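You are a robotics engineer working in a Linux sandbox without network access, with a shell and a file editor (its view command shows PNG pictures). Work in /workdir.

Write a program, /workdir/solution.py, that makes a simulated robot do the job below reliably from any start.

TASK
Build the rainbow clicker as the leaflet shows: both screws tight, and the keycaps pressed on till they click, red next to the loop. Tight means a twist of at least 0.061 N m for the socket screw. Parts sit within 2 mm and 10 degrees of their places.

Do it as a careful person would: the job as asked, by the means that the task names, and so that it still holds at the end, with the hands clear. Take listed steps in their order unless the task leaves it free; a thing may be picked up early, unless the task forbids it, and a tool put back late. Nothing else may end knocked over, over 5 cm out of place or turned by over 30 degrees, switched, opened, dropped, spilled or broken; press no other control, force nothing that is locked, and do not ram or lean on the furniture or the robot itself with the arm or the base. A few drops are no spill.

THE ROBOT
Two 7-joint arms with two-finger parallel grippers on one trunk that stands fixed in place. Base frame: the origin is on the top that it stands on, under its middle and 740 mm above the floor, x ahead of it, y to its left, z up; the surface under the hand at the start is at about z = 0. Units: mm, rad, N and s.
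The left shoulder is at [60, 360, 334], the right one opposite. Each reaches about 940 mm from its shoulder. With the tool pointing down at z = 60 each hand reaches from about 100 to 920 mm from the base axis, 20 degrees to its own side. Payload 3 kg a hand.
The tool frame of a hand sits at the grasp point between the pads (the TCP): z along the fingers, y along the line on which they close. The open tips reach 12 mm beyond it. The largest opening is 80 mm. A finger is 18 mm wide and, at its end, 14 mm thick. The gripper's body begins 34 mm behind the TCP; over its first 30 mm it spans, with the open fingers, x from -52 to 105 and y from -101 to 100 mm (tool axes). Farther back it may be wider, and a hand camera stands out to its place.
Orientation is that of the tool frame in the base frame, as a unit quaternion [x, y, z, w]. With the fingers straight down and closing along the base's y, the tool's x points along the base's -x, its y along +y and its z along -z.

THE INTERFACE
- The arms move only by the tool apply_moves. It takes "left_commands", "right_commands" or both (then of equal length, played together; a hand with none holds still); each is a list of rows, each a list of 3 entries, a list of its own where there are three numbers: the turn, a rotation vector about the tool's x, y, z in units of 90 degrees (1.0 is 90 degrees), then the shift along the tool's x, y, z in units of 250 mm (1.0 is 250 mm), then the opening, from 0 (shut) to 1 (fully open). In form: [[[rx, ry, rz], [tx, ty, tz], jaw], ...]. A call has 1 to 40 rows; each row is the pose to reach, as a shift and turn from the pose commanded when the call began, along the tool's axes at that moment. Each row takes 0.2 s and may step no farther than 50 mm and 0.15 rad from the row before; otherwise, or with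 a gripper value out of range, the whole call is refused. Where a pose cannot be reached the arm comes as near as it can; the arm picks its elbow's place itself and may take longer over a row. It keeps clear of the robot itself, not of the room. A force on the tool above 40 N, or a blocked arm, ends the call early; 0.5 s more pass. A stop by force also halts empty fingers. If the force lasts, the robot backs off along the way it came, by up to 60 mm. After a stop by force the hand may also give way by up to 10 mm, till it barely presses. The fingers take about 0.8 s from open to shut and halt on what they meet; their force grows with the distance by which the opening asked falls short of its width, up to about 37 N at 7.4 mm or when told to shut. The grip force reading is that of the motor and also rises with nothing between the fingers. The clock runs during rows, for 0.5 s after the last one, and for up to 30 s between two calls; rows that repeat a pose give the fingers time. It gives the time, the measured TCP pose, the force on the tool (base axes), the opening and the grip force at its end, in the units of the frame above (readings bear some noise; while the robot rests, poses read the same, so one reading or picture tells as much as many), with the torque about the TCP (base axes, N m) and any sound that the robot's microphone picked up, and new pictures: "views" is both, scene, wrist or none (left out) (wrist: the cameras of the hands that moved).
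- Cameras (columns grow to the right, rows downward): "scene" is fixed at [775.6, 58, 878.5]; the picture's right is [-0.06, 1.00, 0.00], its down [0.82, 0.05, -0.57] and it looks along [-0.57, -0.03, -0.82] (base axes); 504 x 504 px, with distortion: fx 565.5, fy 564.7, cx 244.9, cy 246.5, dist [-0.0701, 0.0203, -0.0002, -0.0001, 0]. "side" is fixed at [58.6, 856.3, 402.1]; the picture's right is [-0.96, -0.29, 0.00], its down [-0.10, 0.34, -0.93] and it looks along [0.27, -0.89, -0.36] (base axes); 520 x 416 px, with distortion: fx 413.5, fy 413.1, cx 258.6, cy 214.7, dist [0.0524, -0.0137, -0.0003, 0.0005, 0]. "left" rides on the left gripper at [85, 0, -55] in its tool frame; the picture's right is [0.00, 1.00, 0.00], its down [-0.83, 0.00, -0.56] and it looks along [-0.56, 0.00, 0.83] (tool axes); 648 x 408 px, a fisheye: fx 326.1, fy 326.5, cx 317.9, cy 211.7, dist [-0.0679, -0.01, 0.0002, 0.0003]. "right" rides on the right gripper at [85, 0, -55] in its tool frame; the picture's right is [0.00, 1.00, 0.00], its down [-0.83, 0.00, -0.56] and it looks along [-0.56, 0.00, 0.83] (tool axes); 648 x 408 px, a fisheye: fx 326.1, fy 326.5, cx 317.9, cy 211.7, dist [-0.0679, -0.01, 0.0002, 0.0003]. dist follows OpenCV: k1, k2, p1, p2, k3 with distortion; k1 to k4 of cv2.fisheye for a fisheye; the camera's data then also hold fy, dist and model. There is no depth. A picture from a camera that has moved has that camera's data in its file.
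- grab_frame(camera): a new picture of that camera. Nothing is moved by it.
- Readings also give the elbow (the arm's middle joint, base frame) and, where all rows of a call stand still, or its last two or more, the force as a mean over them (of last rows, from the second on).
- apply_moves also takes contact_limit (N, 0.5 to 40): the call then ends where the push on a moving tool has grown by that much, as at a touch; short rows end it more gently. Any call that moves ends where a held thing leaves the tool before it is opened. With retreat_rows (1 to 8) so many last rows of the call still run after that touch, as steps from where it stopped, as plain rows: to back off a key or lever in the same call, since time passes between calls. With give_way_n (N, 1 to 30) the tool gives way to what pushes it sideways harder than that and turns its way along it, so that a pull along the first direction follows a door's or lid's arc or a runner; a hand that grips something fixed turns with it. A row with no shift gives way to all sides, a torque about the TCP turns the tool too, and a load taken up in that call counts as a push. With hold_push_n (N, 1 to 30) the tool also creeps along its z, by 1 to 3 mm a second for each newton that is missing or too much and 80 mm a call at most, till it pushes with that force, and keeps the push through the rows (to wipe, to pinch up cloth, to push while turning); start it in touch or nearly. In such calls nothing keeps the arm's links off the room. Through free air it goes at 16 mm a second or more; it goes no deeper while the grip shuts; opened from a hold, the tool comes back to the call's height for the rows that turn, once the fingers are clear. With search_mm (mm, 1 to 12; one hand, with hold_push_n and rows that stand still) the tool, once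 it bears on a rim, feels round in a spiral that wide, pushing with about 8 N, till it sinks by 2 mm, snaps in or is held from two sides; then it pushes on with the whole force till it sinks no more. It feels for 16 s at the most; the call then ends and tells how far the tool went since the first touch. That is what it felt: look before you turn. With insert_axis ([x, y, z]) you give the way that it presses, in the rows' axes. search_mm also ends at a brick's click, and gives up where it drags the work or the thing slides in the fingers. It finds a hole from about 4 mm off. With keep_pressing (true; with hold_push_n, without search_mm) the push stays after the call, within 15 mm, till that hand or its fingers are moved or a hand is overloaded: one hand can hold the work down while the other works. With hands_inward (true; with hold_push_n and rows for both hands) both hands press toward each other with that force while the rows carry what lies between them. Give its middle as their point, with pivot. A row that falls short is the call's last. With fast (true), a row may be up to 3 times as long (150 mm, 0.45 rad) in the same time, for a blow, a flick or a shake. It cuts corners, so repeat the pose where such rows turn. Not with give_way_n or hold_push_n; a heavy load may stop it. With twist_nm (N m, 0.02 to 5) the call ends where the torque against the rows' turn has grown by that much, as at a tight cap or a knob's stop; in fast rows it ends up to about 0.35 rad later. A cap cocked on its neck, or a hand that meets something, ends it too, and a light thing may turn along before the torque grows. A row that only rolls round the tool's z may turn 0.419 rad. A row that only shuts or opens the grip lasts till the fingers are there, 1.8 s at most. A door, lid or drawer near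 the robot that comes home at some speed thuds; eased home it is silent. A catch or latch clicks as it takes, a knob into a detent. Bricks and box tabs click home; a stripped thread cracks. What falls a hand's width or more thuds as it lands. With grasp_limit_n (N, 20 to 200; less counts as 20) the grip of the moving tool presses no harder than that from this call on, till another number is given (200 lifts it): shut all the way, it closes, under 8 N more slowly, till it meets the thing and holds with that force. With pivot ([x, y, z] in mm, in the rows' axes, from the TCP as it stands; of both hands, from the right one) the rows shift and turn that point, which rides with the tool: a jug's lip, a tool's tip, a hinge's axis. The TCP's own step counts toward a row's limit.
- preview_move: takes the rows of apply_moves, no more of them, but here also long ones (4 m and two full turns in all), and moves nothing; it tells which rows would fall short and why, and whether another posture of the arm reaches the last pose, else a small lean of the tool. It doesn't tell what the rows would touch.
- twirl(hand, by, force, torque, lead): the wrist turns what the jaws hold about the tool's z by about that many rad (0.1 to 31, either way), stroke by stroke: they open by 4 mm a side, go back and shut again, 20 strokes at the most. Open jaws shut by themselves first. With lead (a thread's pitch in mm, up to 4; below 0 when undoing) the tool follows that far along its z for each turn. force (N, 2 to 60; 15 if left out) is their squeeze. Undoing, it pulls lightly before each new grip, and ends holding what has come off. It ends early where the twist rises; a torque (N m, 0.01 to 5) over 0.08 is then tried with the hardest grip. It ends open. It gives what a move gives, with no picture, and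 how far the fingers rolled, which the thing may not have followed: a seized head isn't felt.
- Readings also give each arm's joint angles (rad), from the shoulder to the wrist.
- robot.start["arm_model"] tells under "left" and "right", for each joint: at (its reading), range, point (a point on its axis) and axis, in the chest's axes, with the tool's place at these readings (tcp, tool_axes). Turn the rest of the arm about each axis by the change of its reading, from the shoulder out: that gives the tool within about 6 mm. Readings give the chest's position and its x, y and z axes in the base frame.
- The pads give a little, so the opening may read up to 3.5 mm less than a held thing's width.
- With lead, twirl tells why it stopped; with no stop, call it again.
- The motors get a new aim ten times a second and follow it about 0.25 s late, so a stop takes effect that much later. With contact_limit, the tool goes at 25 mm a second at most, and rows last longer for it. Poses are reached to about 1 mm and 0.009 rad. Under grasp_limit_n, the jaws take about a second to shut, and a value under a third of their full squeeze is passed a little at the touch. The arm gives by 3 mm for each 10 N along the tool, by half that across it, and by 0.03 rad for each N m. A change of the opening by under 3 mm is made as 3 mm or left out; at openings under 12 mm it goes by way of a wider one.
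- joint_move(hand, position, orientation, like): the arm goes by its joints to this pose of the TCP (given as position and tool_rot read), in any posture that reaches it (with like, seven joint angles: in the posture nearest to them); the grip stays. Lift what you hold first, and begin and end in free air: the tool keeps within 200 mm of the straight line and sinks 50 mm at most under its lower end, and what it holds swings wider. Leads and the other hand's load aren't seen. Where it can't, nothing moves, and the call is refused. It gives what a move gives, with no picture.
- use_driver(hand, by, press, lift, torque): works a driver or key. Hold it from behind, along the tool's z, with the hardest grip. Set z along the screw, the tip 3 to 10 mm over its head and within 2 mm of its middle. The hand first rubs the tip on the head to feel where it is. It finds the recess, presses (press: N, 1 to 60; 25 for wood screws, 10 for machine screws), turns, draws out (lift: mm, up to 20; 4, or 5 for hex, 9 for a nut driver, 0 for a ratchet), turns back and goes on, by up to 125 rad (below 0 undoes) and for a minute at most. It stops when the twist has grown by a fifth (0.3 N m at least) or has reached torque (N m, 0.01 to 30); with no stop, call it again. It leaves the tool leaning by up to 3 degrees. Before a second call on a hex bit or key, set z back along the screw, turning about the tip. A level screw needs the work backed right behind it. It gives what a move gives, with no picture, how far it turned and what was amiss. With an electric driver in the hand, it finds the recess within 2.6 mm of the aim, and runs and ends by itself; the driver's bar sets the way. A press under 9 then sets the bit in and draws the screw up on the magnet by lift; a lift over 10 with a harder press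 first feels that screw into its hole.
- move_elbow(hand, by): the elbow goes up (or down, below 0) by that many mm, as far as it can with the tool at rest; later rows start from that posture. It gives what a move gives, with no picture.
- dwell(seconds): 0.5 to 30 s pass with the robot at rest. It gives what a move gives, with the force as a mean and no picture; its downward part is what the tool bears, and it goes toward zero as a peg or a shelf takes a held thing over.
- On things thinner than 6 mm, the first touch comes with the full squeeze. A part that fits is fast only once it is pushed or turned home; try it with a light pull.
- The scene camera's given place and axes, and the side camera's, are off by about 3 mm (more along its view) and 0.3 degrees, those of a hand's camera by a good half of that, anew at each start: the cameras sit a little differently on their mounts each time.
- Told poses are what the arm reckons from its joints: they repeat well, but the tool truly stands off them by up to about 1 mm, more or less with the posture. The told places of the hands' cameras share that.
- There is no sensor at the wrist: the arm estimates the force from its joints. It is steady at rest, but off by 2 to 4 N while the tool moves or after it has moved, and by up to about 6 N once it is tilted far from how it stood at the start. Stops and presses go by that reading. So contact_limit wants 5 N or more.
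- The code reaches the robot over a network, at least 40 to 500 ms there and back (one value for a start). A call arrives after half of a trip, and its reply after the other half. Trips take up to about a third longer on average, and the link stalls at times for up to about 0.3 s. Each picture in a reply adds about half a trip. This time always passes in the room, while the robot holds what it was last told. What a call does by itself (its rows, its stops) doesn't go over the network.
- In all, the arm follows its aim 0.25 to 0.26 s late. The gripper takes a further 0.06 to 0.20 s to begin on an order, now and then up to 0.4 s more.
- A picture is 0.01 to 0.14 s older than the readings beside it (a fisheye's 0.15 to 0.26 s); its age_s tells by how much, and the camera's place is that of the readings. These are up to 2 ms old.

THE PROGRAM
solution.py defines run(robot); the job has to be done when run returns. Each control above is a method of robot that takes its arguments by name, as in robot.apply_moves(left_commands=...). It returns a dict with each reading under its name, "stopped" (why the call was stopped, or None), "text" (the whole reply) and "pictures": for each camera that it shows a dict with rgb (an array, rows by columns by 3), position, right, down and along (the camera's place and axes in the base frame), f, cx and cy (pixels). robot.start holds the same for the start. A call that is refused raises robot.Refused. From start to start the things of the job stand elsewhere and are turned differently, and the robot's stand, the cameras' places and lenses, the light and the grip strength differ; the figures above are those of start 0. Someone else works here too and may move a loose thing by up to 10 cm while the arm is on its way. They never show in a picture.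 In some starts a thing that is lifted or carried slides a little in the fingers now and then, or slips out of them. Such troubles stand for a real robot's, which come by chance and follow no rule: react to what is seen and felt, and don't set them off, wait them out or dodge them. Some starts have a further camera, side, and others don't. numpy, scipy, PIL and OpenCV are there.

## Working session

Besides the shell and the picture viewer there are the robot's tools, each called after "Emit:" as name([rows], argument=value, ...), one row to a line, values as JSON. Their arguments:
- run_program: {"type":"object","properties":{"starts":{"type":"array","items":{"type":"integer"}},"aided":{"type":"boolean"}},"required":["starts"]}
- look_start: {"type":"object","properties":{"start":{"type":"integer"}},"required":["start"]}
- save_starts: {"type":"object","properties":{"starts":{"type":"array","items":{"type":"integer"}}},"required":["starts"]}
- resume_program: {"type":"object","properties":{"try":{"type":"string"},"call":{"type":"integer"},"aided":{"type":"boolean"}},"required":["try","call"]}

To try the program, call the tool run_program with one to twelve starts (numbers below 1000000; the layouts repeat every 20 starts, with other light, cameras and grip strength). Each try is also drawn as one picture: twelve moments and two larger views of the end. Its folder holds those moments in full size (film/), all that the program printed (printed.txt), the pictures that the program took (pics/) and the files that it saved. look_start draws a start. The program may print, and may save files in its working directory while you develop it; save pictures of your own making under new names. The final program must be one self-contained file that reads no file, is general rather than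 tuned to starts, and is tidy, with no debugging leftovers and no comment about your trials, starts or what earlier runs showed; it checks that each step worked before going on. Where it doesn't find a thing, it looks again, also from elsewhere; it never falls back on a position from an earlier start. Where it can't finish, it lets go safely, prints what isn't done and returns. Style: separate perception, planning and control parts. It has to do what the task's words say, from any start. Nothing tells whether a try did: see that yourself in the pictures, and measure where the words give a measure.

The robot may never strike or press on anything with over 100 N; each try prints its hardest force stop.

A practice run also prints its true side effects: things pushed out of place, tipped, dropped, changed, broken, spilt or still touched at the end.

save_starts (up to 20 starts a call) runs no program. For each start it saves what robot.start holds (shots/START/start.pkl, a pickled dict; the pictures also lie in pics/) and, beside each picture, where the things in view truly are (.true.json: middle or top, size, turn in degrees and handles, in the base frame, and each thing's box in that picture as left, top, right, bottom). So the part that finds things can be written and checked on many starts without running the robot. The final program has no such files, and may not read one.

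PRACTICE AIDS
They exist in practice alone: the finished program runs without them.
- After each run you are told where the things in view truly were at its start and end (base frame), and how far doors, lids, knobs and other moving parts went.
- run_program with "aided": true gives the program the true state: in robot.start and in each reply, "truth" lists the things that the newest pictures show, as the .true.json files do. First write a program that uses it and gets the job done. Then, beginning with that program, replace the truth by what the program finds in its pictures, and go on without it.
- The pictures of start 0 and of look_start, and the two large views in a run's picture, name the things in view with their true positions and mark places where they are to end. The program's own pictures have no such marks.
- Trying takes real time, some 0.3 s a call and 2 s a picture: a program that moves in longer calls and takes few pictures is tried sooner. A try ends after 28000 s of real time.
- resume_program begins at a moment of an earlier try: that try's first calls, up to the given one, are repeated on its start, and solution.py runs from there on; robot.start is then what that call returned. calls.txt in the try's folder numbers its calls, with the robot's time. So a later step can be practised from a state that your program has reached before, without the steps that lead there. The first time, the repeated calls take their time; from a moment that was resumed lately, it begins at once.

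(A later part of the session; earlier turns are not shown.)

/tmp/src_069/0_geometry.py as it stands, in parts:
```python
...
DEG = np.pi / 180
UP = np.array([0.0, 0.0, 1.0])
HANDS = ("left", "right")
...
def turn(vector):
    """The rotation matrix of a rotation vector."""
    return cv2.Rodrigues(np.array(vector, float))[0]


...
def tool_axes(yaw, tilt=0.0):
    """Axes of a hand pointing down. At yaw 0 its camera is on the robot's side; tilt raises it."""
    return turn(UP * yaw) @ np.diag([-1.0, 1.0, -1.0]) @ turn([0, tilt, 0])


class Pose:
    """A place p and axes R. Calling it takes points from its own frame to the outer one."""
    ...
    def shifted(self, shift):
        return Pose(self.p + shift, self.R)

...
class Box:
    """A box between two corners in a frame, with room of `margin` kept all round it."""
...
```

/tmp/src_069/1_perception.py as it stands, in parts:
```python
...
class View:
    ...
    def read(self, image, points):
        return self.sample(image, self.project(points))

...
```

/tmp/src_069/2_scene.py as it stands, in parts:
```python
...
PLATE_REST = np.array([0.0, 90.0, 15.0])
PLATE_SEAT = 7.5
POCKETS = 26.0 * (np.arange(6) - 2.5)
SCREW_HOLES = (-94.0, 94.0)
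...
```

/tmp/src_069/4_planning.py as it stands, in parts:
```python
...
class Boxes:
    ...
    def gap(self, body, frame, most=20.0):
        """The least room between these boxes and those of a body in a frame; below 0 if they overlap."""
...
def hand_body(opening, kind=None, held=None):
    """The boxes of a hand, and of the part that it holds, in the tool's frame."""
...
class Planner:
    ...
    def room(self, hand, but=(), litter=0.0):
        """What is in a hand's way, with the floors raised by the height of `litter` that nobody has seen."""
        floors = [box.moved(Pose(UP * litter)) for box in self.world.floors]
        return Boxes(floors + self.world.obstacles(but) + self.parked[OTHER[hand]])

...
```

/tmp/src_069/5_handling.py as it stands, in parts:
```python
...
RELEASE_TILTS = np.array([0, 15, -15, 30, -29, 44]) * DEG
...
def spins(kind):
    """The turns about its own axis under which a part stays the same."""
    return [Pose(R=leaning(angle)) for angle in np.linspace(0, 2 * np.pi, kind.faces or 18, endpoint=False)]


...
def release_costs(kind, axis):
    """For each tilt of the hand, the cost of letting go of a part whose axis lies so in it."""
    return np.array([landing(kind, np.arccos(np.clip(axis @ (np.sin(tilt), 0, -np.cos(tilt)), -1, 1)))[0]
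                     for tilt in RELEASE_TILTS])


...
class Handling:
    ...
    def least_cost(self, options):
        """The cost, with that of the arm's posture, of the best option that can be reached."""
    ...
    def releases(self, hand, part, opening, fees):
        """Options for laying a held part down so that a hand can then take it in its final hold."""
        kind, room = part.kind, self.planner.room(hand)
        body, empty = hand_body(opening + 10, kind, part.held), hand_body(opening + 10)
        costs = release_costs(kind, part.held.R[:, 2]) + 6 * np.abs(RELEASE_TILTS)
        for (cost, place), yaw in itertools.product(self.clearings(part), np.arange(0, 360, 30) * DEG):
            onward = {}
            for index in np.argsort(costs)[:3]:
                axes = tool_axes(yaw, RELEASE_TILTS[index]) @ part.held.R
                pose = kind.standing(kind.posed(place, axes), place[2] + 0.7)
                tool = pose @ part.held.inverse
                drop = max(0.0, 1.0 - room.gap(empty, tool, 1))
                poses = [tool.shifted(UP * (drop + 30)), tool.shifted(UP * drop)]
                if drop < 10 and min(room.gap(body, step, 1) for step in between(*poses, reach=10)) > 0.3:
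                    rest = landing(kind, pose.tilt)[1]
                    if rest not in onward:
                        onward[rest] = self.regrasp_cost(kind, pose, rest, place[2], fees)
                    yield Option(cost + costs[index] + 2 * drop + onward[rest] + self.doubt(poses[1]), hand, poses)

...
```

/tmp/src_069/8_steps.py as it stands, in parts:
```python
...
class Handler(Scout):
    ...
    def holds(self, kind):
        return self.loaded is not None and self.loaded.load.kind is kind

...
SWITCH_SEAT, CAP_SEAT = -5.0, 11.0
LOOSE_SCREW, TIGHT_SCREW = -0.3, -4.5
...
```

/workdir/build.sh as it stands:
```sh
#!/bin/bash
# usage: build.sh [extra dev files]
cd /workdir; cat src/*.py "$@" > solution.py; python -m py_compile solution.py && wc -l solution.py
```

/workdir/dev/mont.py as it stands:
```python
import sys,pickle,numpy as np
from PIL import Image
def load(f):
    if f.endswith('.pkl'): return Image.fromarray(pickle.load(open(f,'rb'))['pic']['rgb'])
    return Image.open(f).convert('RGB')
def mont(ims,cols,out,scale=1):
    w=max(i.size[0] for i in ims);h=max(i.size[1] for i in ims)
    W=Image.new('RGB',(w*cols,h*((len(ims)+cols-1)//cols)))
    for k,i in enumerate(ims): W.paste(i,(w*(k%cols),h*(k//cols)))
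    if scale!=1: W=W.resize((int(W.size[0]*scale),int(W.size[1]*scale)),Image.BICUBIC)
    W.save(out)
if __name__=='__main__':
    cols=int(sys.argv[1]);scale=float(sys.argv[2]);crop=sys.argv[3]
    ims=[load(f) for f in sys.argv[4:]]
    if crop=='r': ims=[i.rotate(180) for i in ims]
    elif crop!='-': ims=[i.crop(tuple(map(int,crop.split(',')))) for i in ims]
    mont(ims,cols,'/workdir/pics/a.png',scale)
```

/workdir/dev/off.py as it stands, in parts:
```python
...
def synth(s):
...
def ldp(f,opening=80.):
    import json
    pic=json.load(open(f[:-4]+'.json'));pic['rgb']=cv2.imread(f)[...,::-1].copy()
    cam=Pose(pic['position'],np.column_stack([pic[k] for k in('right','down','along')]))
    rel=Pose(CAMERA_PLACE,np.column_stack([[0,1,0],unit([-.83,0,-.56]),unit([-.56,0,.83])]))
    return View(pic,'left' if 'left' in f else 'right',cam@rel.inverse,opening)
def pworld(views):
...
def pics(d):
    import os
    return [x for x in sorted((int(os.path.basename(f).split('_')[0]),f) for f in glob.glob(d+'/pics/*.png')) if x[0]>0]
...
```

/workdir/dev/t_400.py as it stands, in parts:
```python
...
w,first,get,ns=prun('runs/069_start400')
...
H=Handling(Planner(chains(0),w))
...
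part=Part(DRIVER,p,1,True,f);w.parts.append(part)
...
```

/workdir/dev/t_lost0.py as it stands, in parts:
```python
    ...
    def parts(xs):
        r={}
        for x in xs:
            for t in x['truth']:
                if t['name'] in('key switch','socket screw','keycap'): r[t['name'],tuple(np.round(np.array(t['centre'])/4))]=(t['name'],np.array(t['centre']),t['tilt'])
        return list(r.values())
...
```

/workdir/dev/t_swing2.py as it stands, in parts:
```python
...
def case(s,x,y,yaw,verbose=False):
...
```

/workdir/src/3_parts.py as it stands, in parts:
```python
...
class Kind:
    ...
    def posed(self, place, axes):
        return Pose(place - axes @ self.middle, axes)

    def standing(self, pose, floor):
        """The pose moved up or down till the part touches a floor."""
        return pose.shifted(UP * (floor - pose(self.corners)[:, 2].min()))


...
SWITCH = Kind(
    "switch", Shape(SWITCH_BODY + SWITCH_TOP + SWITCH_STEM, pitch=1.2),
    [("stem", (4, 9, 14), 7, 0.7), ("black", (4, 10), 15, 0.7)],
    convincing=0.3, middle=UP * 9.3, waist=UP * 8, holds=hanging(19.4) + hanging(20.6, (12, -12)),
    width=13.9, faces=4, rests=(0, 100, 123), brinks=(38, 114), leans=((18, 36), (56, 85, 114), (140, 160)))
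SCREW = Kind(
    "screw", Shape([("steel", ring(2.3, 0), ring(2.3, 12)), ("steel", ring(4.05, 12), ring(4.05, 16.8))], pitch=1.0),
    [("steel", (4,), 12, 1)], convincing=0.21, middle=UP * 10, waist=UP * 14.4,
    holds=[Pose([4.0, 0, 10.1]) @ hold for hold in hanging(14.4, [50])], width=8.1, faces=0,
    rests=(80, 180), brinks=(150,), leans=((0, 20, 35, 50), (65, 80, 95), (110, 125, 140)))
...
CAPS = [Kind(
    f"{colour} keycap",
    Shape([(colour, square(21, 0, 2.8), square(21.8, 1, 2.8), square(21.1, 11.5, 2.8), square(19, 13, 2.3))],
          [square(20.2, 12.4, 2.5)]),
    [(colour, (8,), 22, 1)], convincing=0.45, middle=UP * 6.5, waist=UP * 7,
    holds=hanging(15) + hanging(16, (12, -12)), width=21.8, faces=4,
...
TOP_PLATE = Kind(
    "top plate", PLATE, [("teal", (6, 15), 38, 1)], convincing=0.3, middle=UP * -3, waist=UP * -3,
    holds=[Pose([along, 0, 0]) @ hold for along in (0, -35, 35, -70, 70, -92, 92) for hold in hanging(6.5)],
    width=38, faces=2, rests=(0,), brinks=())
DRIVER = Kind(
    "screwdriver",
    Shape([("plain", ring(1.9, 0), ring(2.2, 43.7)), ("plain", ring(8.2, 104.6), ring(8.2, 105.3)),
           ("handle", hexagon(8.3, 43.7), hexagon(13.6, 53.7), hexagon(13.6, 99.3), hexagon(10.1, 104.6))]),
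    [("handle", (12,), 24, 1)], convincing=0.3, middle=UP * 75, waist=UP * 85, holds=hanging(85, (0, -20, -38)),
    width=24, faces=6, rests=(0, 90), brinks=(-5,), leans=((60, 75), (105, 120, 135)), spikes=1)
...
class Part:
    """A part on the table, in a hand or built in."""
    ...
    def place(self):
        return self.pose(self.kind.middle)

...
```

```bash
cd /workdir && cat >> dev/t_400.py <<'E'
pickle.dump((w.kit.p,w.kit.R,part.pose.p,part.pose.R,part.held.p,part.held.R,[(b.pose.p,b.pose.R,b.half,b.margin) for b in w.scenery],o.poses[0].p,o.poses[0].R),open('/tmp/s400.pkl','wb'))
kind=DRIVER;room=H.planner.room('right');fees={(h,DRIVER.holds[0]):0 for h in HANDS}
held0=part.held
for extra in (0,3,-3,6):
    part.held=Pose(R=turn([0,extra*DEG,0]))@held0
    costs=release_costs(kind,part.held.R[:,2])+6*np.abs(RELEASE_TILTS)
    body,empty=hand_body(34,kind,part.held),hand_body(34);place=np.array([285,-300,w.table])
    for i in np.argsort(costs)[:3]:
        pose=kind.standing(kind.posed(place,tool_axes(-1.57,RELEASE_TILTS[i])@part.held.R),place[2]+0.7);tool=pose@part.held.inverse
        print(extra,round(RELEASE_TILTS[i]/DEG),round(pose.tilt/DEG),'empty',round(room.gap(empty,tool,5),2),'body',round(room.gap(body,tool,5),2))
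    os_=list(H.releases('right',part,24,fees));print(len(os_),H.least_cost(os_))
E
timeout 250 python dev/t_400.py | tail -17
```

```text
8
0 -15 92 empty 5 body -5.34
0 -29 78 empty 5 body -8.4
0 0 107 empty 5 body -6.46
8 173.8502202057683
3 -15 95 empty 5 body -5.6
3 -29 81 empty 5 body -7.35
3 0 110 empty 5 body -6.63
3 203.52032665344348
-3 -15 89 empty 5 body -5.42
-3 0 104 empty 5 body -6.28
-3 -29 75 empty 5 body -8.38
6 168.6482313884298
6 -15 98 empty 5 body -5.84
6 -29 84 empty 4.38 body -6.26
6 0 113 empty 5 body -6.78
0 inf
```

```bash
cd /workdir && sed -n 8,38p src/3_parts.py; cat > dev/t_400b.py <<'E'
exec(open('/workdir/dev/off.py').read())
kp,kR,pp,pR,hp,hR,sc,op,oR=pickle.load(open('/tmp/s400.pkl','rb'))
w,H=synth(0);d=kp[2]-w.kit.p[2]
w.parts=[Part(p.kind,p.pose,1,False,False) for p in w.parts if p.kind in CAPS]
w.scenery=[Box(Pose(p-UP*d,R),-h,h,m) for p,R,h,m in sc]
pl=Part(TOP_PLATE,w.case@Pose(UP*PLATE_SEAT),measured=True,flat=True);pl.seat=Pose(UP*PLATE_SEAT);part=Part(DRIVER,Pose(pp,pR),1,True,False);w.parts+=[pl,part]
kind=DRIVER;part.held=held0=Pose(hp,hR);room=H.planner.room('right');fees={(h,DRIVER.holds[0]):0 for h in HANDS}
print(held0.R)
for extra in (0,3,-3,6):
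    part.held=Pose(R=turn([0,extra*DEG,0]))@held0
    costs=release_costs(kind,part.held.R[:,2])+6*np.abs(RELEASE_TILTS)
    body,empty=hand_body(34,kind,part.held),hand_body(34);place=np.array([1285,-1300,w.table])
    for i in np.argsort(costs)[:1]:
        pose=kind.standing(kind.posed(place,tool_axes(-1.57,RELEASE_TILTS[i])@part.held.R),place[2]+0.7);tool=pose@part.held.inverse
        print(extra,round(RELEASE_TILTS[i]/DEG),round(pose.tilt/DEG),'empty',round(room.gap(empty,tool,5),2),'body',round(room.gap(body,tool,5),2))
    t=time.time();os_=list(H.releases('right',part,24,fees));print(len(os_),H.least_cost(os_),time.time()-t)
E
timeout 250 python dev/t_400b.py
```

```text
    name: str
    shape: Shape
    cues: list  # what it is spotted by: a paint, the heights where that may lie, its size and its weight
    convincing: float  # the agreement with pictures from which it counts as found
    middle: np.ndarray
    waist: np.ndarray  # where it is gripped to be laid down elsewhere
    holds: list  # the poses in the hand in which it can be built in or used, the best first
    width: float  # across those holds
    faces: int  # how often it looks the same round its axis; 0 if it is round
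    rests: tuple  # the tilts at which it lies on a level top: the one to take it from, then each a regrasp farther
    brinks: tuple  # the tilts beyond which it falls toward the next of those
    leans: tuple = ()  # groups of tilts at which it may lean on something
    spikes: int = 0  # how many of its first solids the fingers keep off

    @cached_property
    def corners(self):
        return np.vstack([corners for _, corners in self.shape.solids])

    @cached_property
    def bulk(self):
        return np.vstack([corners for _, corners in self.shape.solids[self.spikes:]])

    def boxes(self, pose, margin=0.0):
        return [Box(pose, corners.min(0), corners.max(0), margin) for _, corners in self.shape.solids]

    def posed(self, place, axes):
        return Pose(place - axes @ self.middle, axes)

    def standing(self, pose, floor):
        """The pose moved up or down till the part touches a floor."""
        return pose.shifted(UP * (floor - pose(self.corners)[:, 2].min()))
[[ 0.14 -0.25 -0.96]
 [ 0.87  0.5  -0.  ]
 [ 0.48 -0.83  0.29]]
0 -15 92 empty 5 body -5.34
6 196.52453004863654 1.3308885097503662
3 -15 95 empty 5 body -5.6
3 inf 0.7923500537872314
-3 -15 89 empty 5 body -5.42
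4 209.21194001641084 0.8916783332824707
6 -15 98 empty 5 body -5.84
0 inf 0.21363234519958496
```

```bash
cd /workdir && python - <<'E'
p='src/5_handling.py';s=open(p).read()
def rep(a,b):
    global s
    assert s.count(a)==1,a
    s=s.replace(a,b)
rep('''        body, empty = hand_body(opening + 10, kind, part.held), hand_body(opening + 10)
''','''        square_on = max((part.held @ spin for spin in spins(kind)), key=lambda held: held.R[1, 1])  # for snug boxes
        body, empty = hand_body(opening + 10, kind, square_on), hand_body(opening + 10)
''')
rep('''kind.posed(place, axes), place[2] + 0.7)''','''kind.posed(place, axes), place[2] + (3 if kind is DRIVER else 0.7))''')
open(p,'w').write(s)
E
timeout 100 python dev/t_400b.py | grep -v empty &
python - <<'E'
exec(open('/workdir/dev/off.py').read())
fs=pics('runs/069_start400');w,m,G=pworld([ldp(f) for n,f in fs[:8]])
ws,_=synth(0);d=w.kit.p[2]-ws.kit.p[2];print(w.kit.p,PLATE_REST)
w.parts=[Part(p.kind,p.pose.shifted(UP*d),1,False,False) for p in ws.parts if p.kind in CAPS]
for k,seat in [(TOP_PLATE,Pose(UP*PLATE_SEAT))]+[(SWITCH,Pose([x,0,SWITCH_SEAT])) for x in POCKETS]+[(SCREW,Pose([x,0,TIGHT_SCREW])) for x in SCREW_HOLES]:
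    p=Part(k,w.case@seat,measured=True,flat=True);p.seat=seat;w.parts.append(p)
w.parts.append(Part(DRIVER,w.holder,2.,flat=True))
def enc(x):
    if isinstance(x, Kind): return ('K', x.name)
    if isinstance(x, (Pose, Box, Part, World)): return ('O', type(x).__name__, {k: enc(v) for k, v in vars(x).items()})
    return [enc(v) for v in x] if isinstance(x, list) else x
b=pickle.dumps(dict(step=12,world=enc(w),loop=-1,active='right',arms={h:(m[h],G[h],80.,False) for h in HANDS}))
open('dev/res400.py','w').write(f'RESUME=({b!r},13)\n')
E
wait; ./build.sh dev/hooks.py dev/res400.py
```

```text
[272.14  27.39  -1.68] [ 0. 90. 15.]
[[ 0.14 -0.25 -0.96]
 [ 0.87  0.5  -0.  ]
 [ 0.48 -0.83  0.29]]
225 139.73542554897313 16.24400568008423
222 142.73360564286259 15.573766231536865
232 139.3932892272956 15.719241380691528
222 147.8078387720142 15.23069953918457
3230 solution.py
```

Emit:
resume_program(try="069_start400", call=753)

```text
start 400: the program ran to its end; ended at 1446 s after 178 calls; force stops 0; side effects: none; picture: runs/070_start400/film.png
truly, at the start (base frame, mm): key switch middle [167.0, 190.0, -1.0], turned 40.0 degrees; key switch middle [200.0, 234.0, 10.0], turned 102.0 degrees; key switch middle [284.0, 280.0, 10.0], turned -49.0 degrees; key switch middle [480.0, -1.0, 2.0], turned -30.0 degrees; key switch middle [438.0, 57.0, 10.0], turned -90.0 degrees; key switch middle [205.0, 395.0, 2.0], turned 9.0 degrees; top plate middle [362.0, 36.0, 12.0], turned -85.0 degrees; keycap middle [354.0, -166.0, 7.0], turned -75.0 degrees; keycap middle [164.0, -239.0, -1.0], turned 135.0 degrees; keycap middle [382.0, -122.0, 7.0], turned 134.0 degrees; keycap middle [310.0, -105.0, 7.0], turned 29.0 degrees; keycap middle [358.0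, -210.0, 7.0], turned -68.0 degrees; keycap middle [224.0, -199.0, 4.0], turned -34.0 degrees; socket screw middle [378.0, 210.0, 4.0], turned -95.0 degrees; socket screw middle [403.0, 140.0, 4.0], turned -94.0 degrees; hex screwdriver middle [427.0, -194.0, 53.0], turned -85.0 degrees
truly, at the end (base frame, mm): key switch middle [279.0, -38.0, 21.0], turned 95.0 degrees; key switch middle [274.0, 14.0, 21.0], turned 95.0 degrees; key switch middle [267.0, 92.0, 21.0], turned 5.0 degrees; key switch middle [271.0, 40.0, 21.0], turned -85.0 degrees; key switch middle [269.0, 66.0, 21.0], turned 5.0 degrees; key switch middle [276.0, -12.0, 21.0], turned -85.0 degrees; top plate middle [273.0, 27.0, 21.0], turned -85.0 degrees; keycap middle [354.0, -166.0, 7.0], turned -75.0 degrees; keycap middle [164.0, -239.0, -1.0], turned 135.0 degrees; keycap middle [382.0, -122.0, 7.0], turned 134.0 degrees; keycap middle [310.0, -105.0, 7.0], turned 29.0 degrees; keycap middle [358.0, -211.0, 7.0], turned -68.0 degrees; keycap middle [223.0, -199.0, 4.0], turned -34.0 degrees; socket screw middle [286.0, -48.0, 32.0], turned 19.0 degrees; socket screw middle [378.0, 30.0, 4.0], turned -16.0 degrees; yellow t-shirt middle [422.0, 480.0, 26.0], its own corners (two of the hem, then the upper outer ends) [[434.0, 415.0, -6.0], [426.0, 463.0, -6.0], [519.0, 522.0, -7.0], [354.0, 420.0, -7.0]], the middle of its top edge [429.0, 559.0, -6.0], 19% lying open
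Trying again: the screwdriver does not go in.
The clicker is built.
```

```bash
cd /workdir && ./build.sh && awk 'length>120' solution.py; python -c "import solution" && diff /tmp/solution_069.py solution.py; rm -rf /tmp/src_071; cp -r src /tmp/src_071; cp solution.py /tmp/solution_071.py; grep -v "fit_standing\|  locate\|  refit" runs/070_start400/log.txt | grep "take\|SETBACK\|fit scr\|STEP\|grip\|HEARD" | grep -v "take see" | cut -c1-150 | head -40; python dev/mont.py 4 0.5 - runs/070_start400/film/*.png
```

```text
3063 solution.py
903c903
< def fit_standing_driver(views, pose):
---
> def fit_standing_driver(views, home):
905c905
<     shape, upright = DRIVER.shape, Pose(pose(UP * 18), leaning(pose.yaw))
---
>     shape, upright = DRIVER.shape, Pose(home(UP * 18), leaning(home.yaw))
911c911
<     poses = [inside] + [pose for pose in outside if pose.tilt > 0.14]
---
>     poses = [inside] + [pose for pose in outside if pose.tilt > 0.14 and norm((pose(UP * 18) - upright.p)[:2]) > 9]
920c920
<     if kind is DRIVER and pose.tilt < 0.2:
---
>     if kind is DRIVER and pose.tilt < 0.14:
1863c1863,1864
<         body, empty = hand_body(opening + 10, kind, part.held), hand_body(opening + 10)
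---
>         square_on = max((part.held @ spin for spin in spins(kind)), key=lambda held: held.R[1, 1])  # for snug boxes
>         body, empty = hand_body(opening + 10, kind, square_on), hand_body(opening + 10)
1869c1870
<                 pose = kind.standing(kind.posed(place, axes), place[2] + 0.7)
---
>                 pose = kind.standing(kind.posed(place, axes), place[2] + (3 if kind is DRIVER else 0.7))
1180.0 STEP 12 return_driver  real 1159
1262.2   fit screwdriver [12, 13] [258.79 213.42  10.1 ] y-38.0 t90.0 s0.45 True 
1265.4   take get at the screwdriver left c244 [319.6  153.13  13.75] y-44.8 t151.0 [-0.3  0.5  0.9  2.5 -0.6  0.9 -2.8] cpu0.0
1273.0     grip 26.2 [-0.6  0.8  0.9] 24.1
1280.8   take reach the holder left c91 [ 422.94 -197.87   84.39] y35.0 t118.9 [ 0.9  0.9  0.4  1.5 -1.3  1.6 -0.7] cpu0.0
1373.9 SETBACK the screwdriver does not go in v15
1374.8     grip 26.2 [-2.4  0.6 -2.5] 24.2
1406.9   take reach the holder left c-9 [ 429.22 -190.42   87.12] y-115.2 t121.3 [0.2 0.7 0.7 1.9 1.1 0.6 0.9] cpu0.0
1439.7 STEP 13 withdraw  real 1437
```

View /workdir/pics/a.png

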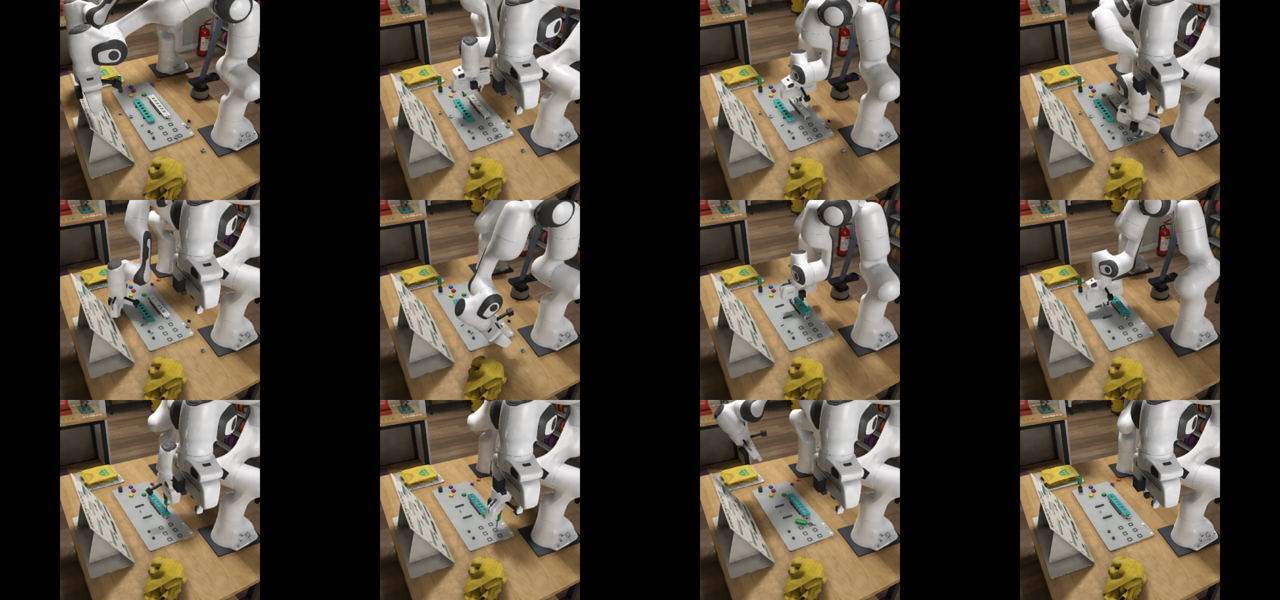

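```bash
cd /workdir && cmp solution.py /tmp/solution_071.py && grep -c "hook\|pickle" solution.py
```

```text
0
```

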